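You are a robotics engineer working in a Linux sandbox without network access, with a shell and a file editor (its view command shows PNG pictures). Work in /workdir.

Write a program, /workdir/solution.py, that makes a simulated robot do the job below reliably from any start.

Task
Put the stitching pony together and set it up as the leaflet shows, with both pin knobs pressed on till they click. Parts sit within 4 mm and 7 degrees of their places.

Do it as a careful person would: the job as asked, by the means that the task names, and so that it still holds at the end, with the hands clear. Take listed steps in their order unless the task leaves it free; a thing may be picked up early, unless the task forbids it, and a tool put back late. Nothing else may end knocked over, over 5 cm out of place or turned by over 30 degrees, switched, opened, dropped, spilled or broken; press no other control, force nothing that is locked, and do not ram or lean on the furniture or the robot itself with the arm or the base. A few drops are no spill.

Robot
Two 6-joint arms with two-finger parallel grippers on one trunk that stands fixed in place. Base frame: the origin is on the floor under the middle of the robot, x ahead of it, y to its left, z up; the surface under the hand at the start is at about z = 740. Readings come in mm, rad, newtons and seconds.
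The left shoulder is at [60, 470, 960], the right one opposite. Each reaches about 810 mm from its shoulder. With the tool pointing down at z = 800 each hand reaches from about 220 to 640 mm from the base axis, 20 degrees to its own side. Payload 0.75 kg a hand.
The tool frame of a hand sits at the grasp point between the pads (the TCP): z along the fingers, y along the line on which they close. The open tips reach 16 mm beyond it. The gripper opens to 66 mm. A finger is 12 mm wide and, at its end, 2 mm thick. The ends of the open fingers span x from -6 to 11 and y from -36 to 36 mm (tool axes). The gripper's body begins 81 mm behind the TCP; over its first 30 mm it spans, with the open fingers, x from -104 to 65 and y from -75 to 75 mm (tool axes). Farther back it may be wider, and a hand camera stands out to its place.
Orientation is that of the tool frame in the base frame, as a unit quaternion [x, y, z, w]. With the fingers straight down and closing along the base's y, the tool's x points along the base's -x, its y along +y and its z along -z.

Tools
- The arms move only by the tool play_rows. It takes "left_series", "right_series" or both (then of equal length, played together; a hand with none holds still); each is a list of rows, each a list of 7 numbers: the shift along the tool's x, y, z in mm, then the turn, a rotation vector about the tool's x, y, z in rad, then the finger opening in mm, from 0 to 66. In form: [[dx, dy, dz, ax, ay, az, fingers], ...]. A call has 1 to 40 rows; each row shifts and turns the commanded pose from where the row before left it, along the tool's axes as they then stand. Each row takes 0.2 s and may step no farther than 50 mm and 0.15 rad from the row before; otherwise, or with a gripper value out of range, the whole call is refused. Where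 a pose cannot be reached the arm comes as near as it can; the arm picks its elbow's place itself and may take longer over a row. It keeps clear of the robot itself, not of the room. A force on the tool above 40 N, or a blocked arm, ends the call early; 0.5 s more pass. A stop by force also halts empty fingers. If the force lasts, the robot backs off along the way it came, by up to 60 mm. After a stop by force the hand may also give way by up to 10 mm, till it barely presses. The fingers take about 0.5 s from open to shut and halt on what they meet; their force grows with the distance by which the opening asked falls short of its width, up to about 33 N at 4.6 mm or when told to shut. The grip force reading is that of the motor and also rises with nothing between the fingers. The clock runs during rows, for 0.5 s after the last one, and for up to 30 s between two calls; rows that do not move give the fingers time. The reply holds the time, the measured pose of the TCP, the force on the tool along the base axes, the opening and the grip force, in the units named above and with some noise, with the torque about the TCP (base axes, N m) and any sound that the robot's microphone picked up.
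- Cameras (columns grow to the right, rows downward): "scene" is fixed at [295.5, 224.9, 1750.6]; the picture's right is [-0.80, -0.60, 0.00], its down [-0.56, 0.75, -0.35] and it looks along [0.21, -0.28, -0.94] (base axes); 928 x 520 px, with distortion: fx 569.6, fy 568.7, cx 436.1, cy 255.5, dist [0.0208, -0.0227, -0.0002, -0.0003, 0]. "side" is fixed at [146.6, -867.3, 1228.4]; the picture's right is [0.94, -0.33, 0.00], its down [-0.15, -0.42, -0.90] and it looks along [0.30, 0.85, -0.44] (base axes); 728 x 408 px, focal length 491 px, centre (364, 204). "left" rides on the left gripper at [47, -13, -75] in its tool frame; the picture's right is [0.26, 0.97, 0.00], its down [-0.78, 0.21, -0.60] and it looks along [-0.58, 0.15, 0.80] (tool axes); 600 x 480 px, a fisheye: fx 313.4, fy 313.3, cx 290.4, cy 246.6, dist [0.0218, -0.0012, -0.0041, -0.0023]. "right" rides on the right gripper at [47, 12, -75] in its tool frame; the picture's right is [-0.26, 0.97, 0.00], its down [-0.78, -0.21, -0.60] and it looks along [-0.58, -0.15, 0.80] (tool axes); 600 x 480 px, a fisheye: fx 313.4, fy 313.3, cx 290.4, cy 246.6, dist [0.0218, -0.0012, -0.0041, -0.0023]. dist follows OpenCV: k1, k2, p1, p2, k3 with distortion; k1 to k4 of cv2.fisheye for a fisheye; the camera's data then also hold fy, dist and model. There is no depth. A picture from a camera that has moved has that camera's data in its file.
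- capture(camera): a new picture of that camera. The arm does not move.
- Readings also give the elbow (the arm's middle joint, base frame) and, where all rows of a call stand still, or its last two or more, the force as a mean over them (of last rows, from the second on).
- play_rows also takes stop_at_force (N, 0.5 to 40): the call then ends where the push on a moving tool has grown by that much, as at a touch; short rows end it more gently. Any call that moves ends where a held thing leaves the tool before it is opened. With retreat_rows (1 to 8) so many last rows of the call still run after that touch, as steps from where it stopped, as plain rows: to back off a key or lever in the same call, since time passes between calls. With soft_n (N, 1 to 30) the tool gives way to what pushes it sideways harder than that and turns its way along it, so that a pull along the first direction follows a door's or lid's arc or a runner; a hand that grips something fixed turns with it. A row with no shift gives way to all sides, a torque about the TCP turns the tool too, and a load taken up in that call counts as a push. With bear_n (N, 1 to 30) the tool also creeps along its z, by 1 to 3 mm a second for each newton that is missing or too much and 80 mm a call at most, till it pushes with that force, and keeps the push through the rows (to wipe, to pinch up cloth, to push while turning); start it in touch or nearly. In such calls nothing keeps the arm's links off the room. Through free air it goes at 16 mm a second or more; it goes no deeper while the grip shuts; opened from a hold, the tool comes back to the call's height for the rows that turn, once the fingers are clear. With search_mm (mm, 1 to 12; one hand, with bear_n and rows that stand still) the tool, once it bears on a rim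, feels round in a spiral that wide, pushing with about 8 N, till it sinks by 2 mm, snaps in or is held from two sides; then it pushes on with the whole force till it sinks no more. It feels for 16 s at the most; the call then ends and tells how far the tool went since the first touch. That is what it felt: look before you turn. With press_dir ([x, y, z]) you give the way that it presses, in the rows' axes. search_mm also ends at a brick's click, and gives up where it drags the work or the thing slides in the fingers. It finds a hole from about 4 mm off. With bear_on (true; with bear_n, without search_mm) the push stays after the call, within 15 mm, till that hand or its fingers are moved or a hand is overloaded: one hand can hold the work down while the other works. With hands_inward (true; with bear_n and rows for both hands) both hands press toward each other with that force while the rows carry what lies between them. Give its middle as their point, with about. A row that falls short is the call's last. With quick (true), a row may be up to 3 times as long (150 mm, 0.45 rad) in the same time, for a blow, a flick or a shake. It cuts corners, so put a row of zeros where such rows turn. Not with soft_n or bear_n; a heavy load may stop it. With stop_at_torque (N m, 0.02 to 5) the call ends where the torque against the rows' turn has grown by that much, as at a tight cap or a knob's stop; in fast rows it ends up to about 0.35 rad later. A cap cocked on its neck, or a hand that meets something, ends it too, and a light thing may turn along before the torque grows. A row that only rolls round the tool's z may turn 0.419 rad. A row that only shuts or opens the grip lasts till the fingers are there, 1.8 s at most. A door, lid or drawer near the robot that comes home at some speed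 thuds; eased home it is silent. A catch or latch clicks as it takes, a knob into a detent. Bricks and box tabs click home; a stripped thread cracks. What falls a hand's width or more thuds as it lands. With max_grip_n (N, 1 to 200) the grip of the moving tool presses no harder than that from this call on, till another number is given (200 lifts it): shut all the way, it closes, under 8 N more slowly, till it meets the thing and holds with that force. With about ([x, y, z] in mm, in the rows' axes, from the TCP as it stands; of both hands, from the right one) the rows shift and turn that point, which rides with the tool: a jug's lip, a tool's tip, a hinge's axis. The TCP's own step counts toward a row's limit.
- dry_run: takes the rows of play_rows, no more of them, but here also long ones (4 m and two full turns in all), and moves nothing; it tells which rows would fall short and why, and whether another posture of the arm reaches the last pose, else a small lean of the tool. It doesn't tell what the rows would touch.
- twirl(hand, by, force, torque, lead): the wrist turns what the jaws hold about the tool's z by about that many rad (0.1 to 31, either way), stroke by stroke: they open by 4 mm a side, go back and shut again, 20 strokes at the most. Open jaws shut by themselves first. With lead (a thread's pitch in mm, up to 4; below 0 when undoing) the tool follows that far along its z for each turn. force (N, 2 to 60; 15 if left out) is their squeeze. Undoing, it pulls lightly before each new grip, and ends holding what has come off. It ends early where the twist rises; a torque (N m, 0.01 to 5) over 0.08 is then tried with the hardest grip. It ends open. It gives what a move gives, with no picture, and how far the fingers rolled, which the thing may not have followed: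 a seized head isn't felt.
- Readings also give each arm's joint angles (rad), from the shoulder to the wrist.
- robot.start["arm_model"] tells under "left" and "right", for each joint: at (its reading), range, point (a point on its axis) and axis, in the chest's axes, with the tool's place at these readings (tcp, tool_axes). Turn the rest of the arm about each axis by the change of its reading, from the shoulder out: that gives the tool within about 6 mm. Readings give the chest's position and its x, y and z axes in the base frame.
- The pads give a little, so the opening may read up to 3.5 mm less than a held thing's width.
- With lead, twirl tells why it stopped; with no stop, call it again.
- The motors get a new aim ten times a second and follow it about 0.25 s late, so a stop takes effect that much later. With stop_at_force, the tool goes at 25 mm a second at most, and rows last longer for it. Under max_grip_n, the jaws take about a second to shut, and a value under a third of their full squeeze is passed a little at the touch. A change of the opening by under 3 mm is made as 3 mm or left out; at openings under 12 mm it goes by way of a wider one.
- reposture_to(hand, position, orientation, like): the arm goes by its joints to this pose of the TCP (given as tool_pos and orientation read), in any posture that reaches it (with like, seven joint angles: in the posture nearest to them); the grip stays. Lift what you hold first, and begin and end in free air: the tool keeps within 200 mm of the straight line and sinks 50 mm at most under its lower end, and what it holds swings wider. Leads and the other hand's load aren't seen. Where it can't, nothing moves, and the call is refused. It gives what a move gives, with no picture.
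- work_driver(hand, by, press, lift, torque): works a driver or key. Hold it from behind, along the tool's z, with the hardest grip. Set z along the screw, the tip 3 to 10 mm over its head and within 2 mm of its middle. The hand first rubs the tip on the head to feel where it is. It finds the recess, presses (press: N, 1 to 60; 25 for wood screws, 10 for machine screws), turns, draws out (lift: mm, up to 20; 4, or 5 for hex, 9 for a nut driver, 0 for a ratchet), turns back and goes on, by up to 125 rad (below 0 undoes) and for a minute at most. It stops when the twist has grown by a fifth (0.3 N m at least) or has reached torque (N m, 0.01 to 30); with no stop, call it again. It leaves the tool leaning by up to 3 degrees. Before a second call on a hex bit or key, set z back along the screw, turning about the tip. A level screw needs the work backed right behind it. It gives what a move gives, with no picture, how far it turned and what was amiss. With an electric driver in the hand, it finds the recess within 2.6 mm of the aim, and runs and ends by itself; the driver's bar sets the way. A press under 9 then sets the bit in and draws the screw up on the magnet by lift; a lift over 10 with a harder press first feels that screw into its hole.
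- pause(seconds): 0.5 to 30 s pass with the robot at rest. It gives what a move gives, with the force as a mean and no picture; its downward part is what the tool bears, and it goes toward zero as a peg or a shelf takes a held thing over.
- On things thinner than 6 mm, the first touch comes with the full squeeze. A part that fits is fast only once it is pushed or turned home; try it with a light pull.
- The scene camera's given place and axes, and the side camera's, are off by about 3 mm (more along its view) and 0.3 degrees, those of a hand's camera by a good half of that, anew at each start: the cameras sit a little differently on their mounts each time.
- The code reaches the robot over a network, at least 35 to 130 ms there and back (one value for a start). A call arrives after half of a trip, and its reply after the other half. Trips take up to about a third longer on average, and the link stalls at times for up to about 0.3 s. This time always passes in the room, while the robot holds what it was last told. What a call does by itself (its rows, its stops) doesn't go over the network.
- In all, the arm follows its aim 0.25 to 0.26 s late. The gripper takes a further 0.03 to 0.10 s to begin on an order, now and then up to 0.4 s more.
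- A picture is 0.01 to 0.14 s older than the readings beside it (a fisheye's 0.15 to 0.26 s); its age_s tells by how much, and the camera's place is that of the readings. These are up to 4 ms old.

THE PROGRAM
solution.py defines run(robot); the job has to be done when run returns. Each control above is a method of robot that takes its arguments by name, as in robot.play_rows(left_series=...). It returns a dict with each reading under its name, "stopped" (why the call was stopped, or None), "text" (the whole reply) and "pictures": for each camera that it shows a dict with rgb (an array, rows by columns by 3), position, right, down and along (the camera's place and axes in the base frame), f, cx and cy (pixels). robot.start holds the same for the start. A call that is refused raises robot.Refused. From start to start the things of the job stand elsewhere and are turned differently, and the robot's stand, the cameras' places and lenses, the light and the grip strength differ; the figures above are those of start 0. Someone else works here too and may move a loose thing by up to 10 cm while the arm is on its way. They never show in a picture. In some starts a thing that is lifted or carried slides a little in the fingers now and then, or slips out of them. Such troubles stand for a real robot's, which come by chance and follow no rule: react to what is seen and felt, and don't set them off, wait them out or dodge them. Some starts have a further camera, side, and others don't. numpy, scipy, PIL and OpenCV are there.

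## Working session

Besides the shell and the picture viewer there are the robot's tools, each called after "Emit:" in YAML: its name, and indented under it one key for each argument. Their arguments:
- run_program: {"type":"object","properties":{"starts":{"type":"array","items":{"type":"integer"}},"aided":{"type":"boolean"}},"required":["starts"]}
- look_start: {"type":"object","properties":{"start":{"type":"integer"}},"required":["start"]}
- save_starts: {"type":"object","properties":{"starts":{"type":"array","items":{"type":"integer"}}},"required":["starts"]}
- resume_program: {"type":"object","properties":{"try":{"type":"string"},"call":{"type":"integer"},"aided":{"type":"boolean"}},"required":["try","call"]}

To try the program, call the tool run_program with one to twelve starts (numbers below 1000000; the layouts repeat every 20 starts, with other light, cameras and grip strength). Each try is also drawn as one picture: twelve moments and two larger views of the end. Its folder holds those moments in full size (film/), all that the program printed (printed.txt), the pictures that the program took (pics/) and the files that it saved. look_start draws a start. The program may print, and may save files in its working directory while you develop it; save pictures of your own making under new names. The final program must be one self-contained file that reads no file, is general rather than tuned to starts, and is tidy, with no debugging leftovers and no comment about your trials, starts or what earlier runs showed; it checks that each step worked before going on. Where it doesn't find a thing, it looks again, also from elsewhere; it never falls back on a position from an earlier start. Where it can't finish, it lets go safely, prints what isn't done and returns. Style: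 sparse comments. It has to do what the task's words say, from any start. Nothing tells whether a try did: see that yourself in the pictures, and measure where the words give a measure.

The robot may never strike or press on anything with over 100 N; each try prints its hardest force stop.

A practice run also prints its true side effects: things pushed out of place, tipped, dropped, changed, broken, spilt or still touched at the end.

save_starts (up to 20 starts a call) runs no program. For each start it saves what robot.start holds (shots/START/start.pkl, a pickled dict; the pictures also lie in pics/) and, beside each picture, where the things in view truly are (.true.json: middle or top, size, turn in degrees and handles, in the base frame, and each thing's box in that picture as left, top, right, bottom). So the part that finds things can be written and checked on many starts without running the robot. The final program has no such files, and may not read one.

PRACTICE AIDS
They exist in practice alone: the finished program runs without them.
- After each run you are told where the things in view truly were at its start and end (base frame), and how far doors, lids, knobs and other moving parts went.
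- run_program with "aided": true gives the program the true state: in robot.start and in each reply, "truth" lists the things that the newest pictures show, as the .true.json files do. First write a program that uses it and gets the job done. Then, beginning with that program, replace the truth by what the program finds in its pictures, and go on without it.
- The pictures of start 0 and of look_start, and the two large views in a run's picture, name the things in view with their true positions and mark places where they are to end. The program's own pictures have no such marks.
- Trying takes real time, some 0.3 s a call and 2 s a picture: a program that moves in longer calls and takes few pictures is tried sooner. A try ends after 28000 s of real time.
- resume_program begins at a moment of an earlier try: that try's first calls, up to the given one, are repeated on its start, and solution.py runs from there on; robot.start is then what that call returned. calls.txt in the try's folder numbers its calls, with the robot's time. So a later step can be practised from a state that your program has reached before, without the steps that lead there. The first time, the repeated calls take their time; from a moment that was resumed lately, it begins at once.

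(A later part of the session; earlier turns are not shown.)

```bash
cd /workdir; cat src/a_geom.py src/b_parts.py src/c_robot.py
```

```text
"""Assembles the stitching pony: model-based tracking of all parts, regrasp planning, compliant insertion."""
import itertools

import cv2
import numpy as np
from scipy.sparse.csgraph import dijkstra
from scipy.spatial import ConvexHull
from scipy.spatial.transform import Rotation

DEG = np.pi / 180
HANDS = ('left', 'right')
TABLE = 740.0
EX, EY, EZ = np.eye(3)


# ---------------------------------------------------------------- poses

def norm(v, axis=-1):
    return np.linalg.norm(v, axis=axis)


def unit(v):
    v = np.asarray(v, float)
    return v / (np.linalg.norm(v, axis=-1, keepdims=True) + 1e-12)


def skew(v):
    return np.array([[0, -v[2], v[1]], [v[2], 0, -v[0]], [-v[1], v[0], 0]], float)


def rot(v):
    return cv2.Rodrigues(np.asarray(v, float))[0]


def rotvec(R):
    return Rotation.from_matrix(R[:3, :3]).as_rotvec()


def angle(R):
    return np.arccos(np.clip((np.trace(R[:3, :3]) - 1) / 2, -1, 1))


def rx(a):
    return rot(EX * a)


def ry(a):
    c, s = np.cos(a), np.sin(a)
    return np.array([[c, 0, s], [0, 1, 0], [-s, 0, c]])


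def rz(a):
    c, s = np.cos(a), np.sin(a)
    return np.array([[c, -s, 0], [s, c, 0], [0, 0, 1]])


def turn_onto(a, b):
    """The smallest rotation that takes direction a to direction b."""
    a, b = unit(a), unit(b)
    c = np.cross(a, b)
    if norm(c) < 1e-9:
        return np.eye(3) if a @ b > 0 else rot(unit(np.cross(a, [.3, .5, .8])) * np.pi)
    return rot(unit(c) * np.arctan2(norm(c), a @ b))


def pose(p=(0, 0, 0), R=None):
    T = np.eye(4)
    T[:3, 3] = p
    if R is not None:
        T[:3, :3] = R
    return T


def inv(T):
    return pose(-T[:3, :3].T @ T[:3, 3], T[:3, :3].T)


def apply(T, P):
    return np.asarray(P, float) @ T[:3, :3].T + T[:3, 3]


def shifted(T, d):
    return pose(T[:3, 3] + d, T[:3, :3])


def nudge(T, d):
    """T moved by the shift d[:3] and the turn d[3:], both in its own axes."""
    return T @ pose(d[:3], rot(d[3:]))


def between(A, B):
    D = inv(A) @ B
    return np.r_[D[:3, 3], rotvec(D)]


def blend(A, B, t):
    return nudge(A, between(A, B) * t)


def adjoint(T):
    """Takes a small motion of frame T, in its own axes, to the same motion of the parent frame."""
    A = np.zeros((6, 6))
    A[:3, :3] = A[3:, 3:] = T[:3, :3]
    A[:3, 3:] = skew(T[:3, 3]) @ T[:3, :3]
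    return A


# ---------------------------------------------------------------- solids

class Piece:
    """A convex solid; without a material it is cut out of the others."""

    def __init__(self, verts, mat=None):
        self.verts, self.mat = np.array(verts, float), mat
        planes = []
        self.hull = ConvexHull(self.verts)
        for e in self.hull.equations:
            if not any(np.abs(e - q).max() < 1e-5 for q in planes):
                planes.append(e)
        self.planes = np.array(planes)
        on = np.abs(self.verts @ self.planes[:, :3].T + self.planes[:, 3]) < 1e-4
        shared = on.astype(int) @ on.T
        self.edges = [(i, j, *np.flatnonzero(on[i] & on[j])[:2]) for i, j in zip(*np.nonzero(np.triu(shared, 1) >= 2))]


def span(r):
    return (-r / 2, r / 2) if np.isscalar(r) else r


def box(x, y, z, mat=None):
    return Piece(list(itertools.product(span(x), span(y), span(z))), mat)


def stack(levels, mat=None, axis=2):
    """The hull of rectangles (height, extent, extent) set along an axis."""
    verts = [(a, b, h) for h, u, v in levels for a in span(u) for b in span(v)]
    return Piece(np.roll(verts, axis - 2, axis=1), mat)


def lathe(profile, mat=None, at=(0, 0), sides=28):
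    t = np.arange(sides) * 2 * np.pi / sides
    k = 2 / (1 + np.cos(np.pi / sides))
    return Piece([(at[0] + k * r * np.cos(a), at[1] + k * r * np.sin(a), z) for z, r in profile for a in t], mat)


def cylinder(r, z0, z1, mat=None, at=(0, 0)):
    return lathe([(z0, r), (z1, r)], mat, at)


class Shape:
    """Convex pieces less cut-outs, with points sampled along the edges that result."""

    def __init__(self, *pieces, step=1.5):
        self.pieces = pieces
        self.planes = np.vstack([p.planes for p in pieces])
        self.first = np.cumsum([0] + [len(p.planes) for p in pieces[:-1]])
        self.solid = np.array([p.mat is not None for p in pieces])
        self.mats = np.array([-1 if p.mat is None else p.mat for p in pieces])
        self.verts = np.vstack([p.verts for p in pieces if p.mat is not None])
        self.lo, self.hi = self.verts.min(0), self.verts.max(0)
        self.middle = (self.lo + self.hi) / 2
        self.radius = norm(self.verts - self.middle).max()
        self.hull = self.verts[ConvexHull(self.verts).vertices]
        self._sample_edges(step)
        self._sample_faces()

    def _sample_faces(self, count=1500):
        corners = np.vstack([p.verts[p.hull.simplices] for p in self.pieces])
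        normals = np.vstack([p.hull.equations[:, :3] * (-1 if p.mat is None else 1) for p in self.pieces])
        area = np.cumsum(norm(np.cross(corners[:, 1] - corners[:, 0], corners[:, 2] - corners[:, 0]))) / 2
        u = np.arange(count)[:, None] * [.8191725, .6710436, .5497005] % 1 + 1e-6
        k, r = np.searchsorted(area, u[:, 0] * area[-1] * .99999), np.sqrt(u[:, 1])
        P = (corners[k] * np.c_[1 - r, r * (1 - u[:, 2]), r * u[:, 2]][:, :, None]).sum(1)
        keep = (self.distance(P + .1 * normals[k]) > 0) & (self.distance(P - .1 * normals[k]) < 0)
        self.face, self.face_normal, self.area = P[keep], normals[k][keep], area[-1] * keep.mean()
        depth = self._depths(self.face - .1 * self.face_normal)
        self.face_mat = self.mats[np.where(self.solid, depth, np.inf).argmin(1)]
        self.centre = self.face.mean(0)

    def _sample_edges(self, step):
        rows = []
        for k, p in enumerate(self.pieces):
            sign = 1 if self.solid[k] else -1
            for e, (i, j, f, g) in enumerate(p.edges):
                a, b = p.verts[i], p.verts[j]
                n = max(1, int(norm(b - a) / step))
                for m in range(n):
                    t = (m + .5) / n
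                    rows.append([*(a + t * (b - a)), *unit(b - a), *(sign * p.planes[f, :3]), *(sign * p.planes[g, :3]),
                                 norm(b - a) / n, k, e, t])
        rows = np.array(rows)
        P, tangent, n1, n2 = np.split(rows[:, :12], 4, axis=1)
        around = (np.arange(24) + .37) * np.pi / 12
        ring = n1[:, None] * np.cos(around)[:, None] + np.cross(tangent, n1)[:, None] * np.sin(around)[:, None]
        inside = self.distance((P[:, None] + .05 * ring).reshape(-1, 3)).reshape(len(P), 24) < 0
        count = inside.sum(1)
        smooth = (n1 * n2).sum(1) > np.cos(20 * DEG)
        keep = (count > 0) & (count < 24) & (smooth | (count != 12))
        keep[keep] = np.isin(np.arange(keep.sum()), np.unique(P[keep].round(2), axis=0, return_index=True)[1])
        self.points, self.tangent, self.n1, self.n2 = P[keep], tangent[keep], n1[keep], n2[keep]
        self.origin, self.gap = rows[keep, 13:], rows[keep, 12]
        self.smooth = (smooth & (np.abs(count - 12) <= 2))[keep]
        self.outward = -unit((ring * inside[:, :, None]).sum(1))[keep]
        self.crease = np.abs(count[keep] - 12) * 15
        self.sharpness = np.cos(count[keep] * np.pi / 24)
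        self.hollow = count[keep] > 13
        self.rank = (np.arange(keep.sum()) * .6180339887) % 1
        skin = self.points[~self.hollow]
        self.skin = np.vstack([self.hull, skin[np.unique((skin / 3.5).round(), axis=0, return_index=True)[1]]])

    def _depths(self, P):
        return np.maximum.reduceat(P @ self.planes[:, :3].T + self.planes[:, 3], self.first, axis=1)

    def distance(self, P):
        """Signed distance of points from the solid; a lower bound near its edges."""
        d = self._depths(P)
        out = d[:, self.solid].min(1)
        return out if self.solid.all() else np.maximum(out, -d[:, ~self.solid].min(1) + 1e-3)

    def rests(self):
        """The poses, on a floor at height 0, in which it stays."""
        hull, found = ConvexHull(self.hull), []
        for e in hull.equations:
            if not any(T[2, :3] @ e[:3] < -.999 for T in found):
                T = pose((0, 0, -e[3]), turn_onto(e[:3], -EZ))
                foot, centre = apply(T, self.hull), apply(T, self.centre)
                foot = cv2.convexHull(np.float32(foot[foot[:, 2] < .02, :2]))
                if cv2.pointPolygonTest(foot, (float(centre[0]), float(centre[1])), True) > .03 * centre[2]:
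                    found.append(shifted(T, -centre * [1, 1, 0]))
        return found

    def cast(self, origin, dirs):
        """Range and material of the first hit along each ray; inf and -1 for a miss."""
        slope = (dirs @ self.planes[:, :3].T).astype(np.float32)
        slope[np.abs(slope) < 1e-7] = 1e-7
        t = -(self.planes[:, :3] @ origin + self.planes[:, 3]).astype(np.float32) / slope
        enter = np.maximum(np.maximum.reduceat(np.where(slope < 0, t, -1e6), self.first, axis=1), 0)
        leave = np.minimum.reduceat(np.where(slope > 0, t, 1e6), self.first, axis=1)
        hit = enter < leave
        if self.solid.all():
            depth = np.where(hit, enter, np.inf)
            k = depth.argmin(1)
            depth = depth.min(1)
            return depth, np.where(np.isfinite(depth), self.mats[k], -1)
        depth = np.where(hit, np.where(self.solid, enter, leave), np.inf)
        probe = depth[:, :, None] + .03
        within = (enter[:, None] < probe) & (probe < leave[:, None])
        depth[~within[:, :, self.solid].any(2) | within[:, :, ~self.solid].any(2)] = np.inf
        k, rays = depth.argmin(1), np.arange(len(dirs))
        mat = self.mats[(within[rays, k] & self.solid).argmax(1)]
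        depth = depth[rays, k]
        return depth, np.where(np.isfinite(depth), mat, -1)


def cast(bodies, origin, dirs):
    """Range, body number and material that rays meet first among (shape, pose) pairs."""
    depth, who, mat = np.full(len(dirs), np.inf), np.full(len(dirs), -1), np.full(len(dirs), -1)
    for k, (shape, T) in enumerate(bodies):
        to = apply(T, shape.middle) - origin
        reach = to @ to - shape.radius ** 2
        rays = np.flatnonzero(dirs @ to > np.sqrt(reach)) if reach > 0 else np.arange(len(dirs))
        if len(rays):
            d, m = shape.cast(apply(inv(T), origin), dirs[rays] @ T[:3, :3])
            nearer = d < depth[rays]
            rays = rays[nearer]
            depth[rays], who[rays], mat[rays] = d[nearer], k, m[nearer]
    return depth, who, mat


# ---------------------------------------------------------------- lenses

class Lens:
    def __init__(self, picture):
        self.f = np.array([picture['f'], picture.get('fy', picture['f'])], float)
        self.c = np.array([picture['cx'], picture['cy']], float)
        self.k = np.r_[np.array(picture.get('dist', ()), float), np.zeros(5)][:5]
        self.fisheye = picture.get('model') == 'fisheye'
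        self.size = np.array(picture['rgb'].shape[1::-1])
        u, v = np.arange(self.size[0]), np.arange(self.size[1])[:, None]
        self.field = (u > 1) & (u < self.size[0] - 2) & (v > 1) & (v < self.size[1] - 2)
        if self.fisheye:
            self.field &= np.hypot(u - self.c[0], v - self.c[1]) < self.f[0]

    def project(self, P):
        k, x, y, z = self.k.tolist(), P[..., 0], P[..., 1], P[..., 2]
        if self.fisheye:
            r = np.sqrt(x * x + y * y) + 1e-6
            a = np.minimum(np.arctan2(r, z), 1.45)
            s = a * a
            g = a * (1 + s * (k[0] + s * (k[1] + s * (k[2] + s * k[3])))) / r
            x, y = x * g, y * g
        else:
            x, y = x / np.maximum(z, 1.), y / np.maximum(z, 1.)
            s = np.minimum(x * x + y * y, 1.5)
            g = 1 + s * (k[0] + s * (k[1] + s * k[4])) + 2 * (k[2] * y + k[3] * x)
            x, y = x * g + k[3] * s, y * g + k[2] * s
        return np.stack([x * float(self.f[0]) + float(self.c[0]), y * float(self.f[1]) + float(self.c[1])], -1)

    def rays(self, pixels):
        k, m = self.k, (np.asarray(pixels, float).reshape(-1, 2) - self.c) / self.f
        if self.fisheye:
            r = a = np.minimum(norm(m), 1.35) + 1e-9
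            for _ in range(4):
                s = a * a
                a = r / (1 + s * (k[0] + s * (k[1] + s * (k[2] + s * k[3]))))
            return np.c_[unit(m) * np.sin(a)[:, None], np.cos(a)]
        P = np.c_[m, np.ones(len(m))]
        for _ in range(4):
            P[:, :2] += m - (self.project(P) - self.c) / self.f
        return unit(P)

    def sees(self, pixels, margin=3):
        ok = ((pixels >= margin) & (pixels < self.size - 1 - margin)).all(-1)
        return ok & (norm((pixels - self.c) / self.f) < 1.0) if self.fisheye else ok


def camera_pose(picture):
    u, _, vt = np.linalg.svd(np.array([picture['right'], picture['down'], picture['along']], float).T)
    return pose(picture['position'], u @ vt)
# ---------------------------------------------------------------- the kit

WALNUT, BEECH, RED, BLACK, STEEL, CREAM, BLUE, GOLD, ORANGE, YELLOW, GREEN, BENCH = range(12)

# Clouds of (r, b, g) = log of (red/green, blue/green, green) against the bench: mean, spread, slopes r:g, b:g, b:r.
COLOURS = {
    WALNUT: [((.32, -.23, -1.14), (.07, .04, .24), (-.01, .00, -.88)),
             ((.27, -.15, -.53), (.04, .03, .13), (-.10, -.01, -.84))],
    BEECH: [((.27, -.37, -.50), (.05, .05, .25), (-.05, -.02, -1.11)),
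            ((.22, -.30, .07), (.03, .04, .10), (-.07, .02, -.68)),
            ((.12, -.26, .09), (.07, .04, .09), (-.02, .00, -.31))],
    RED: [((.79, -.12, -1.48), (.12, .04, .19), (-.07, .03, -.23)),
          ((.77, -.08, -.80), (.09, .03, .12), (-.41, .01, -.27))],
    BLACK: [((.05, -.03, -1.44), (.04, .04, .22), (-.07, .02, -.35)),
            ((.02, .01, -.80), (.03, .03, .23), (-.05, .02, -.37))],
    CREAM: [((.00, -.04, .31), (.05, .04, .10), (.10, -.19, -.83))],
    BLUE: [((-.22, .34, -1.15), (.08, .04, .15), (.03, -.09, -.68))],
    GOLD: [((.27, -.91, -.63), (.03, .16, .14), (.06, -.09, -4.04))],
    ORANGE: [((.62, -.48, -.84), (.07, .06, .18), (.10, -.07, -1.58)),
             ((.49, -.38, -.24), (.10, .09, .13), (-.41, .19, -.77))],
    YELLOW: [((.19, -.64, -.41), (.03, .06, .21), (-.03, -.14, -1.25)),
             ((.06, -.45, .25), (.08, .07, .10), (.00, -.16, -1.40))],
    GREEN: [((-.19, -.19, -.73), (.06, .06, .28), (.07, .06, .49)),
            ((-.21, -.16, -.19), (.04, .03, .09), (.01, .00, .33))],
    BENCH: [((.01, -.01, -.48), (.06, .04, .23), (.06, -.06, -.88)),
            ((.00, .00, -.04), (.02, .02, .11), (.01, -.02, -.19))],
}


def about(middle, width):
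    return middle - width / 2, middle + width / 2


def grid(x, y, z):
    return np.array(list(itertools.product(np.atleast_1d(x), np.atleast_1d(y), np.atleast_1d(z))), float)


class Kind:
    """A sort of thing: its shape, the half turns that leave it the same, and pinches as (axis, width, middles)."""

    def __init__(self, name, shape, halves=(), pinches=(), turned=False, leans=False):
        self.name, self.shape, self.pinches, self.turned, self.leans = name, shape, pinches, turned, leans
        self.fixture = not pinches
        turns = [np.eye(3)] + [rot(axis * np.pi) for axis in halves]
        self.alike = np.array([self.about_middle(R) for R in turns])
        if turned:
            self.alike = np.array([S @ pose(R=rz(a)) for S in self.alike for a in np.arange(24) * np.pi / 12])
        self.mats = np.unique(shape.face_mat)
        self.rests = []
        for T in [pose(-shape.centre * [1, 1, 0])] + shape.rests():
            if all((S[:3, :3] @ T[2, :3]) @ U[2, :3] < .985 for U in self.rests for S in self.alike):
                self.rests.append(T)

    def about_middle(self, R):
        return pose(self.shape.middle - R @ self.shape.middle, R)

    def apart(self, A, B):
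        """Distance and angle between two poses, allowing for the symmetries."""
        D = inv(A) @ B @ self.alike
        cosine = D[:, 2, 2] if self.turned else (np.trace(D[:, :3, :3], axis1=1, axis2=2) - 1) / 2
        return norm(apply(A, self.shape.middle) - apply(B, self.shape.middle)), np.arccos(np.clip(cosine.max(), -1, 1))


def jaw_section(*corners):
    return Piece([(x, y, z) for x, z in corners for y in span(43.8)], BEECH)


def bar_handle():
    outline = [(31.5, 16.8)] + [(75.5 + 12 * np.sin(a), 4.8 + 12 * np.cos(a)) for a in np.linspace(0, np.pi / 2, 6)]
    return Piece([(x, side * y, z) for x, y in outline for side in (1, -1) for z in (.1, 13.9)], BEECH)


def reel(name, thread):
    shape = Shape(cylinder(19, 0, 3, CREAM), cylinder(17.8, 3, 46, thread), cylinder(19, 46, 49, CREAM),
                  cylinder(5.5, 0, 49))
    return Kind(name, shape, [EX], [(EY, 35.6, grid(0, 0, (24.5, 33)))], turned=True)


BASE = Kind('base', Shape(
    box(320, 110, (1.5, 23.8), WALNUT), box(91.4, 71.7, (23.8, 41.6), WALNUT), box(15.5, 31.5, (28.5, 41.6)),
    *[box(about(x, 17.5), 45.5, (13.5, 41.6)) for x in (-24, 24)],
    *[cylinder(7.6, 7.5, 23.8, at=(-128, y)) for y in (-28, 28)],
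    cylinder(9.7, 7.5, 23.8, at=(126, 27)), box(about(126, 35.7), about(-26, 23.7), (16.6, 23.8))))
SPACER = Kind('spacer', Shape(
    box(31, 43.8, (12, 81.8), WALNUT), box(13.6, 29.7, (.2, 12), WALNUT), box(31, 22, about(48, 16.1))),
    [EZ], [(EY, 43.8, grid((-7, 0, 7), 0, (30, 48, 68))), (EX, 31, grid(0, (-10, 0, 10), (26, 69)))], leans=True)
JAW = Kind('jaw', Shape(
    jaw_section((-8, .6), (8, .6), (8, 112), (-8, 112)), jaw_section((8, 112), (-8, 112), (9, 142), (19.7, 142)),
    jaw_section((9, 142), (19.7, 142), (9, 167.3), (19.7, 167.3)), box(16, 21.9, about(64, 16))),
    [], [(EY, 43.8, np.vstack([grid(0, 0, (20, 45, 65, 85, 105)), [(7, 0, 127), (14.3, 0, 150)]])),
         (EX, 16, grid(0, (-12, 0, 12), (20, 42, 86, 102))), (EX, 10.7, grid(14.3, (-12, 0, 12), 155))], leans=True)
COVER = Kind('cover', Shape(box(18, 50.5, (0, 22.6), RED), box(12.6, 45.6, (0, 19.3))),
             [EZ], [(EY, 50.5, grid(0, 0, (12, 17))), (EX, 18, grid(0, (-14, 0, 14), (12, 18)))])
BAR = Kind('draw bar', Shape(
    bar_handle(), stack([(-87.5, 13.7, about(7, 8.4)), (-80.9, 19.8, (0, 14)), (31.5, 19.8, (0, 14))], BEECH, axis=0),
    box((-63.8, -44.3), 9, (0, 14))),
    [EX], [(EY, 33.6, grid((42, 56, 70), 0, 7)), (EY, 19.8, grid((-25, 0, 20), 0, 7)),
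           (EZ, 13.8, grid((45, 72), (-8, 0, 8), 7))])
WASHER = Kind('washer', Shape(box(11.8, 39.6, (0, 33.6), BLACK), box(11.8, 22.4, about(16.8, 16.3))),
              [EX, EY, EZ], [(EY, 39.6, grid((-2, 0), 0, (16.8, 24))), (EX, 11.8, grid(0, (-10, 0, 10), 29)),
                             (EZ, 33.6, grid(0, (0, 10), 16.8))])
WEDGE = Kind('wedge', Shape(box(16.8, 19.6, (30.2, 55.6), WALNUT), stack([(0, 9, 8), (30.2, 17.2, 8)], WALNUT)),
             [EZ], [(EY, 19.6, grid(0, 0, (41, 47))), (EX, 16.8, grid(0, 0, (41, 47)))])
PIN = Kind('reel pin', Shape(cylinder(7, 0, 16, STEEL), lathe([(16, 4.95), (75.8, 4.95), (77.3, 3.45)], STEEL)),
           [], [(EY, 9.9, grid(0, 0, (36, 50, 64)))], turned=True)
BLUE_REEL, GOLD_REEL = reel('blue reel', BLUE), reel('gold reel', GOLD)
KNOB = Kind('knob', Shape(lathe([(0, 10.45), (12.7, 10.45), (16.4, 8.3), (18, 2)], BLACK), cylinder(5.2, 0, 11)),
            [], [(EY, 20.9, grid(0, 0, (8, 11)))], turned=True)
NEEDLE_CASE = Kind('needle case', Shape(lathe([(0, 8.9), (59.8, 8.9), (62, 7.5)], ORANGE)),
                   [], [(EY, 17.8, grid(0, 0, (34, 48)))], turned=True)
WAX = Kind('beeswax', Shape(box(33.5, 21.5, (0, 23.4), YELLOW)),
           [EX, EY, EZ], [(EY, 21.5, grid(0, 0, (12, 17))), (EX, 33.5, grid(0, 0, (12, 17))),
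                          (EZ, 23.4, grid(0, (0, 5), 11.7))])
RACK = Kind('rack', Shape(box(230, 71.7, (0, 24), GREEN),
                          *[box(about(x, w), 18.3, (7, 24)) for x, w in ((78, 46.3), (0, 46.3), (-78, 32.3))]))
TRAY = Kind('pin tray', Shape(box(190, 52, (0, 24), GREEN), box(about(72, 15.3), 9.7, (7, 24)),
                              *[cylinder(r, 7, 24, at=(x, 0)) for x, r in ((-72, 8), (-26, 8), (22, 10))]))
TRAY_PINS = (pose((-72, 0, 7)), pose((-26, 0, 7)))
LEAFLET = Kind('leaflet', Shape(stack([(3, (0, 4), 420), (263, (147, 151), 420)], CREAM), step=4))


class Seat:
    """Where a part goes, in the base's frame; it comes in over the travel against out, and is guided by its host."""

    def __init__(self, kind, T, travel, host=None, out=EZ):
        self.kind, self.T, self.travel, self.host, self.out, self.thing = kind, T, travel, host, out, None


def leaflet_steps():
    jaws = [Seat(JAW, pose((-24, 0, 13.2)), 28), Seat(JAW, pose((24, 0, 13.2), rz(np.pi)), 28)]
    bar = Seat(BAR, pose((.8, 0, 70)), 119, out=EX)
    pins = [Seat(PIN, pose((-128, y, 7.5)), 16.5) for y in (28, -28)]
    return [[Seat(SPACER, pose((0, 0, 29.6)), 12)], jaws,
            [Seat(COVER, jaw.T @ pose((14.4, 0, 148)), 19.5, jaw) for jaw in jaws], [bar],
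            [Seat(WASHER, pose((-38.2, 0, 60.2)), 55, bar, -EX)], [Seat(WEDGE, pose((-53.3, 0, 53.6)), 30, bar)], pins,
            [Seat(kind, pin.T @ pose(EZ * 16.3), 61, pin) for kind, pin in zip((BLUE_REEL, GOLD_REEL), pins)],
            [Seat(KNOB, pin.T @ pose(EZ * 66.3), 11, pin) for pin in pins],
            [Seat(NEEDLE_CASE, pose((126, 27, 7.5)), 16.5), Seat(WAX, pose((126, -26, 16.6)), 7.5)]]
# ---------------------------------------------------------------- the robot's build

UPPER_ARM = np.array([59.55, 0, 300])
FOREARM, HAND_LENGTH = 300., 199.7
JOINT_LOW = np.array([-2.6, -1.7, .42, -2.95, .22, -2.95])
JOINT_HIGH = np.array([2.6, 1.18, 2.9, 2.95, 2.05, 2.95])
OPEN = 66.
TIP = np.array([3.8, 0, 16.1])


def spin(axis, a):
    R = np.zeros(np.shape(a) + (3, 3))
    i, j = (axis + 1) % 3, (axis + 2) % 3
    R[..., axis, axis], R[..., i, i], R[..., j, j] = 1, np.cos(a), np.cos(a)
    R[..., j, i], R[..., i, j] = np.sin(a), -np.sin(a)
    return R


def poses(p, R):
    T = np.zeros(np.shape(R)[:-2] + (4, 4))
    T[..., :3, :3], T[..., :3, 3], T[..., 3, 3] = R, p, 1
    return T


def links(q):
    """Poses of upper arm, forearm and tool as seen from the shoulder, for any number of postures."""
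    a = np.moveaxis(np.asarray(q, float), -1, 0)
    upper = spin(2, a[0]) @ spin(1, a[1])
    fore = upper @ spin(1, a[2])
    tool = fore @ spin(2, a[3]) @ spin(1, a[4]) @ spin(2, a[5])
    elbow = upper @ UPPER_ARM
    return poses(0, upper), poses(elbow, fore), poses(elbow + fore[..., 2] * FOREARM + tool[..., 2] * HAND_LENGTH, tool)


def posture(T):
    """Joint angles for tool poses seen from the shoulder; out of reach, the elbow comes out straight."""
    x, y, z = np.moveaxis(T[..., :3, 3] - T[..., :3, 2] * HAND_LENGTH, -1, 0)
    upper, lean, r = norm(UPPER_ARM), np.arctan2(UPPER_ARM[0], UPPER_ARM[2]), np.hypot(x, y)
    bend = np.arccos(np.clip((r * r + z * z - upper ** 2 - FOREARM ** 2) / (2 * upper * FOREARM), -1, 1))
    yaw = np.arctan2(y, x)
    lift = np.arctan2(r, z) - np.arctan2(FOREARM * np.sin(bend), upper + FOREARM * np.cos(bend)) - lean
    M = spin(1, -(lift + bend + lean)) @ spin(2, -yaw) @ T[..., :3, :3]
    return np.stack([yaw, lift, bend + lean, np.arctan2(M[..., 1, 2], M[..., 0, 2]),
                     np.arccos(np.clip(M[..., 2, 2], -1, 1)), np.arctan2(M[..., 2, 1], -M[..., 2, 0])], -1)


def slack(q):
    return np.minimum(q - JOINT_LOW, JOINT_HIGH - q).min(-1)


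def tool_jacobian(q):
    """Small motion of the tool, in its own axes, for each joint."""
    upper, fore, tool = links(q)
    wrist = apply(tool, -EZ * HAND_LENGTH)
    axes = np.array([EZ, upper[:3, 1], upper[:3, 1], fore[:3, 2], fore[:3, :3] @ rz(q[3])[:, 1], tool[:3, 2]])
    arms = tool[:3, 3] - np.array([np.zeros(3), np.zeros(3), fore[:3, 3], wrist, wrist, wrist])
    return np.hstack([np.cross(axes, arms) @ tool[:3, :3], axes @ tool[:3, :3]]).T


def camera_mount(hand):
    side = 1 if hand == 'left' else -1
    along = unit([-.577, side * .1527, .8024])
    down = unit(np.cross(along, [side * .256, .9667, 0]))
    return pose((47.15, -side * 12.45, -75.4), np.c_[np.cross(down, along), down, along])


def finger(side, extra=0.):
    """One finger, grown by extra, with its pad's plane at y = 0."""
    def across(a, b):
        return side * (a - extra), side * (b + extra)
    blade = stack([(16.1 + extra, (-1.3 - extra, 9 + extra), across(.05, .55)),
                   (-46, (-23 - extra, 20.9 + extra), across(5.9, 29.6))], BLACK)
    return Shape(blade, box((-24 - extra, 27.7 + extra), across(6, 27), (-83, -44 + extra), BLACK))


FINGERS = {side: finger(side) for side in (1, -1)}
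FINGER_SHADOWS = {side: finger(side, 2.) for side in (1, -1)}
PALM = Shape(box((-32, 22), 150, (-106, -81), BLACK), box((-36, 32), 76, (-225, -106), BLACK),
             box((-110, -32), 48, (-146, -98), BLACK), box((22, 65), 50, (-106, -76), BLACK), step=3)
UPPER_LINK = Shape(box((-38, 38), 80, (-60, 330), BLACK), box((0, 100), 90, (255, 340), BLACK), step=6)
FORE_LINK = Shape(box(70, 84, (-40, 325), BLACK), step=6)
PLATFORM = Shape(box((-100, 182), 1320, (740, 800), BLACK),
                 *[box(about(60, w), about(y, w), (790, top), BLACK) for y in (-470, 470) for w, top in ((170, 885), (100, 1000))],
                 step=12)
PARK = {'left': np.array([.3, -.6, 1.9, 0, 1.5, 0]), 'right': np.array([-.3, -.6, 1.9, 0, 1.5, 0])}
```

```bash
cd /workdir; cat src/d_view.py src/e_fit.py
```

```text
# ---------------------------------------------------------------- pictures

GAMMA = 2.
BINS = np.array([56, 56, 20])
FEATURE_LO = np.array([-.55, -1.5, -2.3])
FEATURE_HI = np.array([1.35, .95, .75])


def colour_features(rgb, grey):
    c = np.log(np.asarray(rgb, np.float32) / grey.astype(np.float32) + np.float32(.08)) - np.float32(np.log(1.08))
    return np.stack([c[..., 0] - c[..., 1], c[..., 2] - c[..., 1], c[..., 1]], -1)


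def colour_table():
    """The chance of each material for every bin of the colour features."""
    axes = [FEATURE_LO[i] + (np.arange(BINS[i]) + .5) * (FEATURE_HI[i] - FEATURE_LO[i]) / BINS[i] for i in range(3)]
    cells = grid(*axes)
    density = np.zeros((BENCH + 1, len(cells)))
    for mat, blobs in COLOURS.items():
        for mean, spread, slope in blobs:
            d = (cells - mean) @ np.array([[1, -slope[2], 0], [0, 1, 0], [-slope[0], -slope[1], 1]])
            density[mat] += (1 + ((d / spread) ** 2).sum(1) / 10) ** -6.5 / np.prod(spread) / len(blobs)
    return np.float32(density / (.5 * density + .5 * density.sum(0) + .5 * density[BENCH] * (density != density[BENCH]) + .15))


COLOUR_TABLE = colour_table()


class View:
    """One picture with its lens and, for each pixel, the chance of each material."""

    def __init__(self, name, picture, grey=None):
        self.name, self.lens, self.nominal = name, Lens(picture), camera_pose(picture)
        self.rgb = np.ascontiguousarray(picture['rgb'])
        self.image = cv2.GaussianBlur(self.rgb.astype(np.float32), (0, 0), .6)
        self.grey = self._bench_grey(grey)
        bins = (colour_features(self.image, self.grey) - FEATURE_LO) * (BINS / (FEATURE_HI - FEATURE_LO))
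        bins = np.clip(bins.astype(np.int32), 0, BINS - 1)
        self.bins = ((bins[..., 0] * BINS[1] + bins[..., 1]) * BINS[2] + bins[..., 2]).astype(np.uint16)

    def _bench_grey(self, known):
        spots = np.stack(np.meshgrid(np.arange(270, 700, 9.), np.arange(-450, 240, 9.), [TABLE]), -1).reshape(-1, 3)
        uv = self.lens.project(apply(inv(self.nominal), spots))
        uv = uv[self.lens.sees(uv)].astype(int)
        uv = uv[np.unique(uv // 6, axis=0, return_index=True)[1]]
        for c in (self.image[uv[:, 1], uv[:, 0]], self.image[::8, ::8].reshape(-1, 3)):
            c = c[(c.max(1) < 1.45 * c.min(1)) & (c.min(1) > 35)]
            if len(c) > 60:
                c = c[c[:, 1] > .62 * np.percentile(c[:, 1], 85)]
                tint = c / c[:, 1:2]
                return np.median(c[norm(tint - np.median(tint, 0)) <= np.median(norm(tint - np.median(tint, 0)))], 0)
            if known is not None:
                return known
        return np.full(3, 140.)

    def chance(self, mat, uv=None):
        if uv is None:
            return COLOUR_TABLE[mat][self.bins]
        u = np.clip(np.rint(uv[..., 0]).astype(int), 0, self.lens.size[0] - 1)
        v = np.clip(np.rint(uv[..., 1]).astype(int), 0, self.lens.size[1] - 1)
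        return COLOUR_TABLE[mat, self.bins[v, u]]

    def profiles(self, uv, normal, mat, reach, step):
        """Along each normal: the offsets (px), colours, strength of the edges, and how much of mat ends there."""
        s = np.arange(-np.ceil(reach), np.ceil(reach) + .1, step)
        line = (uv[:, None] + s[:, None] * normal[:, None]).astype(np.float32)
        side = (normal[:, None, ::-1] * [1, -1]).astype(np.float32)
        profile = sum(cv2.remap(self.image, line + k * side, None, cv2.INTER_LINEAR, borderMode=cv2.BORDER_REPLICATE)
                      for k in np.float32([-1, 0, 1])) / 3
        n = int(1 / step)
        rise = np.zeros(profile.shape[:2], np.float32)
        rise[:, n:-n] = norm(profile[:, 2 * n:] - profile[:, :-2 * n])
        strength = rise / (.25 * self.grey.mean() + .75 * cv2.blur(profile.mean(2), (4 * n + 1, 1)))
        strength[:, 1:-1] *= (rise[:, 1:-1] >= rise[:, :-2]) & (rise[:, 1:-1] > rise[:, 2:])
        filled = cv2.blur(self.chance(np.maximum(mat, 0)[:, None], line), (3 * n | 1, 1))
        drop, k = np.zeros_like(filled), 3 * n // 2 + n
        drop[:, k:-k] = filled[:, :-2 * k] - filled[:, 2 * k:]
        return s, profile, np.minimum(strength, 1.), np.where(mat[:, None] < 0, np.float32(.6), np.clip(drop, 0, 1))

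    def find_edges(self, uv, normal, mat, spread):
        """Offset (px) along each normal to the likeliest edge, and its strength; mat is what lies behind it or -1."""
        s, profile, strength, drop = self.profiles(uv, normal, mat, min(2.5 * spread.max() + 4, 14), .5)
        score = np.sqrt(strength) * (.25 + .75 * drop) * np.exp(-.5 * (s / spread[:, None]) ** 2)
        best, rows = np.clip(score.argmax(1), 1, len(s) - 2), np.arange(len(uv))
        near = np.clip(best[:, None] + np.arange(-4, 5), 0, len(s) - 1)
        light = np.diff(profile[rows[:, None], near] ** GAMMA, axis=1)
        change = np.maximum((light * light[:, 3:5].sum(1)[:, None]).sum(2), 0) ** 2 + 1e-9
        offset = s[best] + .5 * (change @ np.arange(-3.5, 4)) / change.sum(1)
        found = (np.abs(offset) < 2.5 * spread + 1) & (drop[rows, best] > .15)
        return offset, strength[rows, best] * found


class Outline:
    """The edge points of one body that a camera can see."""

    def __init__(self, view, camera, bodies, k, spacing=3., blockers=()):
        shape, T = bodies[k]
        to_camera = inv(camera) @ T
        eye = inv(to_camera)[:3, 3]
        sight = shape.points - eye
        rng = norm(sight)
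        sight /= rng[:, None]
        f1, f2 = (shape.n1 * sight).sum(1), (shape.n2 * sight).sum(1)
        across = np.cross(shape.tangent, sight)
        keep = np.where(shape.smooth, (f1 * f2 < 0) & ~shape.hollow,
                        (shape.outward * sight).sum(1) < (shape.sharpness + .1) * norm(across))
        keep &= shape.rank * spacing < shape.gap * norm(across) * view.lens.f[0] / rng
        i = np.flatnonzero(keep)
        P = apply(to_camera, shape.points[i])
        i = i[view.lens.sees(view.lens.project(P), 5) & (P[:, 2] > 10)]
        self.body, self.total = k, len(i)
        self.index, self.mat, self.crease = i, np.zeros(0, int), np.zeros(0)
        self.points = self.tangent = np.zeros((0, 3))
        if not len(i):
            return
        across = unit(across[i] * np.where((across[i] * shape.outward[i]).sum(1) < 0, -1, 1)[:, None])
        pixel = (rng[i] / view.lens.f[0])[:, None]
        spots = np.vstack([shape.points[i] + a * pixel * across for a in (0, -1.2, 2)])
        depth, who, mat = (a.reshape(3, -1) for a in cast(bodies, camera[:3, 3], unit(spots - eye) @ T[:3, :3].T))
        seen = (depth[0] > rng[i] - .8) & ~((who[1:] != k) & (depth[1:] < rng[i] - 3)).any(0) & (who[1] == k)
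        self.total = int((seen | (who[1] != k) & (who[1] >= 0)).sum())
        if len(blockers):
            seen &= (cast(blockers, camera[:3, 3], sight[i] @ T[:3, :3].T)[0] > rng[i])
        behind = np.where((mat[1] != mat[2]) & (mat[1] != STEEL), mat[1], -1)
        sharp = (who[2] != k) | (np.abs(np.minimum(depth[2], 1e4) - depth[1]) > 8 * pixel[:, 0]) | (mat[1] != mat[2])
        self.index, self.mat = i[seen], behind[seen]
        self.crease = np.where(sharp, 90, shape.crease[i])[seen]
        self.points = shape.points[self.index]
        self.tangent = np.cross(sight[i], across)[seen]

    def project(self, lens, to_camera):
        """Pixels, outward normals, and how each pixel moves along its normal with the point in the camera frame."""
        P = apply(to_camera, self.points)
        uv = lens.project(P)
        J = np.stack([(lens.project(P + .05 * e) - uv) / .05 for e in np.eye(3)], -1)
        along = unit((J @ (self.tangent @ to_camera[:3, :3].T)[:, :, None])[..., 0])
        normal = along[:, ::-1] * [1, -1]
        return uv, normal, (normal[:, None] @ J)[:, 0]
# ---------------------------------------------------------------- fitting shapes to pictures

RNG = np.random.default_rng(1)


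def spread_of(T, shift, turn, centre=np.zeros(3), axes=np.eye(3)):
    """Covariance, in T's own axes, of shifts and of turns about a point of it, both given along outer axes."""
    A = adjoint(pose(centre, T[:3, :3].T @ axes))
    return A @ np.diag(np.r_[np.broadcast_to(shift, 3), np.broadcast_to(turn, 3) * DEG] ** 2 + 1e-12) @ A.T


def silhouette(view, camera, shape, T, mask, value):
    for piece in shape.pieces:
        if piece.mat is not None:
            ends = piece.verts[np.array(piece.edges)[:, :2]]
            P = (ends[:, 0] + np.linspace(0, 1, 7)[:, None, None] * (ends[:, 1] - ends[:, 0])).reshape(-1, 3)
            P = apply(inv(camera) @ T, P)
            P = P[P[:, 2] > .25 * norm(P)]
            if len(P) > 2:
                cv2.fillConvexPoly(mask, cv2.convexHull(np.int32(np.rint(view.lens.project(P)))), value)


class Evidence:
    """How well each pixel of a shot speaks for a kind, leaving out what other bodies account for."""

    # Weights against and for, over: bare table, backdrop, print, a body of another colour, one of the same colour.
    SAY = np.float32([[1, .3, .5, .25, .3], [1, .05, .3, 1, 0]])

    def __init__(self, shot, kind, others, blur=.8):
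        self.shot, self.kind = shot, kind
        width, height = shot.lens.size
        taken = np.zeros((height, width), np.uint8)
        bodies = [(shape, T, 2 if shape is LEAFLET.shape else 4 if np.isin(shape.mats, kind.mats).any() else 3)
                  for shape, T in others + shot.blockers]
        for shape, T, value in sorted(bodies, key=lambda b: b[2]):
            silhouette(shot, shot.pose, shape, T, taken, value)
        taken = np.maximum(cv2.dilate(taken, np.ones((3, 3), np.uint8)), shot.backdrop())
        self.maps = np.zeros((len(kind.mats), height, width), np.float32)
        for i, mat in enumerate(kind.mats):
            E = 2 * shot.chance(mat) - 1
            E *= self.SAY[(E > 0) * 1, taken]
            self.maps[i] = cv2.GaussianBlur(E * shot.lens.field, (0, 0), blur)

    def at(self, P, layer=0):
        uv = np.rint(self.shot.lens.project(P)).astype(np.int32)
        width, height = self.shot.lens.size
        return self.maps[layer, np.clip(uv[..., 1], 0, height - 1), np.clip(uv[..., 0], 0, width - 1)]

    def votes(self, spots):
        P = apply(inv(self.shot.pose), spots).astype(np.float32)
        return self.at(P, np.arange(len(self.maps))[:, None]).max(0)

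    def _sample(self, Ts, count):
        """Evidence at points of the surface, and of a grown copy of it, each with the area that it shows."""
        shape = self.kind.shape
        X = (inv(self.shot.pose) @ Ts).astype(np.float32)
        turn, shift = X[:, :3, :3].transpose(0, 2, 1), X[:, None, :3, 3]
        face, normal = shape.face[:count], shape.face_normal[:count]
        layer = np.searchsorted(self.kind.mats, shape.face_mat[:count])
        grown = 1 + max(9, shape.radius / 4) / (shape.hi - shape.lo)
        P = np.float32(face) @ turn + shift
        area = np.maximum(-(P * (np.float32(normal) @ turn)).sum(-1) / norm(P), 0) * np.float32(shape.area / count)
        rim = np.float32(shape.middle + (face - shape.middle) * grown) @ turn + shift
        return self.at(P, layer), area, self.at(rim, layer), area * np.float32(grown.prod() * norm(normal / grown))

    def score(self, Ts, count=150):
        """For many poses: the area (mm^2) that agrees in colour, less that of a rim around it."""
        inner, area, outer, grown = self._sample(Ts, count)
        return 1.6 * (inner * area).sum(1) - 1.35 * (outer * grown).sum(1) * area.sum(1) / grown.sum(1)

    def fill(self, T):
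        inner, area, outer, grown = self._sample(T[None], 400)
        return np.array([(inner * area).sum(), (np.abs(inner) * area).sum(),
                         (outer * grown).sum() - (inner * area).sum(), grown.sum() - area.sum()])

    def worth(self, T):
        pixel = norm(apply(T, self.kind.shape.middle) - self.shot.pose[:3, 3]) / self.shot.lens.f[0]
        return self.fill(T)[0] / pixel ** .7


def scatter(Ts, cov, scale):
    values, vectors = np.linalg.eigh(cov)
    d = (RNG.normal(size=(len(Ts), 6)) * np.sqrt(np.maximum(values, 0))) @ vectors.T * scale
    return Ts @ poses(d[:, :3], Rotation.from_rotvec(d[:, 3:]).as_matrix())


def shake(Ts, middle, shift, turn, scale):
    """Random shifts and turns about the middle, along the room's axes."""
    R = Rotation.from_rotvec(RNG.normal(size=(len(Ts), 3)) * turn * scale).as_matrix() @ Ts[:, :3, :3]
    centre = Ts[:, :3, :3] @ middle + Ts[:, :3, 3] + RNG.normal(size=(len(Ts), 3)) * shift * scale
    return poses(centre - R @ middle, R)


def climb(score, Ts, vary, rounds=10, brood=16):
    """Improves each pose by random trials of shrinking size; returns them best first."""
    Ts, best = Ts.copy(), score(Ts)
    for k in range(rounds):
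        trials = vary(np.repeat(Ts, brood, 0), .12 ** (k / rounds) * RNG.uniform(.2, 1, (len(Ts) * brood, 1)))
        marks = score(trials).reshape(len(Ts), brood)
        better = marks.max(1) > best
        Ts[better] = trials.reshape(len(Ts), brood, 4, 4)[np.arange(len(Ts)), marks.argmax(1)][better]
        best = np.maximum(best, marks.max(1))
    order = np.argsort(-best)
    return Ts[order], best[order]


class Fit:
    """A shape drawn onto the edges in some shots, from a first guess, under a prior about T."""

    def __init__(self, shape, T, cov, shots, others, guess=None, reach=None):
        self.T = T if guess is None else guess
        stiffness = np.linalg.inv(cov)
        search = cov if reach is None else reach
        for _ in range(3):
            bodies = others + [(shape, self.T)]
            self.outlines = [(s, Outline(s, s.pose, bodies, len(others), 3.5, s.blockers)) for s in shots]
            moved = self._agree(stiffness, between(T, self.T), search)
            if moved < 2:
                break
            search = search * .3
        for spread in (1.5, 1.1, .95):
            H, g = self._measure(spread)
            step = np.linalg.solve(H + stiffness, g - stiffness @ between(T, self.T))
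            self.T, self.H, self.g = nudge(self.T, step), H, g - H @ step
        self.share = self.hits / max(self.points, 1)
        self.whole = self.points / max(sum(o.total for _, o in self.outlines), 1)

    def _lines(self):
        for shot, outline in self.outlines:
            if len(outline.index) >= 4:
                X = inv(shot.pose) @ self.T
                uv, normal, G = outline.project(shot.lens, X)
                G = G @ X[:3, :3]
                yield shot, outline, uv, normal, np.c_[G, np.cross(outline.points, G)]

    def _agree(self, stiffness, strayed, search):
        """From many starts at once, slides the outline to where most of it lies on edges; gives the move (px)."""
        lines = list(self._lines())
        if not lines:
            return 0.
        J = np.vstack([line[-1] for line in lines])
        haze = min(np.percentile(((J @ search) * J).sum(1), 80) ** .5, 14)
        if haze < .8:
            return 0.
        marks, starts = [], int(20 + 10 * haze)
        for shot, outline, uv, normal, _ in lines:
            s, _, strength, drop = shot.profiles(uv, normal, outline.mat, 3 * haze + 5, 1.)
            marks.append(np.minimum(strength / .25, 1) * (strength > .08) * (.1 + drop) * (outline.crease >= 40)[:, None])
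        marks, rows = np.vstack(marks).astype(np.float32), np.arange(len(J))
        squares, trust = (J[:, :, None] * J[:, None]).reshape(-1, 36), min(1, 60 / len(J))
        d = RNG.multivariate_normal(np.zeros(6), search, starts, check_valid='ignore') * np.linspace(0, 1.6, starts)[:, None]
        for width in np.repeat(np.geomspace(max(haze / 2.5, 1), .9, 4), 2):
            bell = np.exp(-.5 * ((s[:, None] - s) / width) ** 2).astype(np.float32)
            mass, moment = marks @ bell, (marks * s.astype(np.float32)) @ bell
            at = np.clip(np.rint(d @ J.T - s[0]).astype(int), 0, len(s) - 1)
            weight = np.minimum(mass[rows, at], 1)
            target = moment[rows, at] / (mass[rows, at] + 1e-9)
            gain = 3 * trust / width ** 2
            d = np.linalg.solve(gain * (weight @ squares).reshape(-1, 6, 6) + stiffness,
                                (gain * (weight * target) @ J - stiffness @ strayed)[:, :, None])[..., 0]
        best = d[np.argmax(trust * weight.sum(1) - .4 * (((d + strayed) @ stiffness) * (d + strayed)).sum(1))]
        self.T = nudge(self.T, best)
        return np.percentile(np.abs(J @ best), 90)

    def _measure(self, spread):
        H, g = np.zeros((6, 6)), np.zeros(6)
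        self.points = self.hits = self.inner_hits = 0
        for shot, outline, uv, normal, J in self._lines():
            play = np.maximum(.5 * norm(J[:, :3]), 1)
            offset, strength = shot.find_edges(uv, normal, outline.mat, spread * play)
            rim, good = outline.crease >= 90, (strength > .08) & (outline.crease >= 40)
            weight = good * np.minimum(strength / .3, 1) ** 2 / (1 + (offset / (.8 * spread * play)) ** 2) ** 2 / .4 / play ** 2
            near = good * np.minimum(strength / .2, 1) * np.exp(-.5 * (offset / play) ** 2)
            self.points, self.hits = self.points + rim.sum(), self.hits + near[rim].sum()
            self.inner_hits += near[~rim].sum()
            # Blur and shadow move all rims in or out alike, and no model is exact: both cap what one shot can tell.
            J = np.c_[J, rim]
            h, b = J.T @ (J * weight[:, None]), J.T @ (weight * offset)
            h[6, 6] += 1 / .35 ** 2
            h, b = h[:6, :6] - np.outer(h[:6, 6], h[6, :6]) / h[6, 6], b[:6] - h[:6, 6] * b[6] / h[6, 6]
            X, centre = inv(shot.pose) @ self.T, outline.points.mean(0)
            P = apply(X, outline.points)
            pixel, size = norm(P).mean() / shot.lens.f[0], norm(outline.points - centre).mean() + 1
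            across = np.hypot(.12, .25 * pixel)
            floor = spread_of(X, [across, across, 2.5 * across], np.hypot(.05, across / size / DEG), centre,
                              turn_onto(EZ, P.mean(0)))
            damp = np.linalg.inv(np.eye(6) + h @ floor)
            H, g = H + damp @ h, g + damp @ b
        return (H + H.T) / 2, g
```

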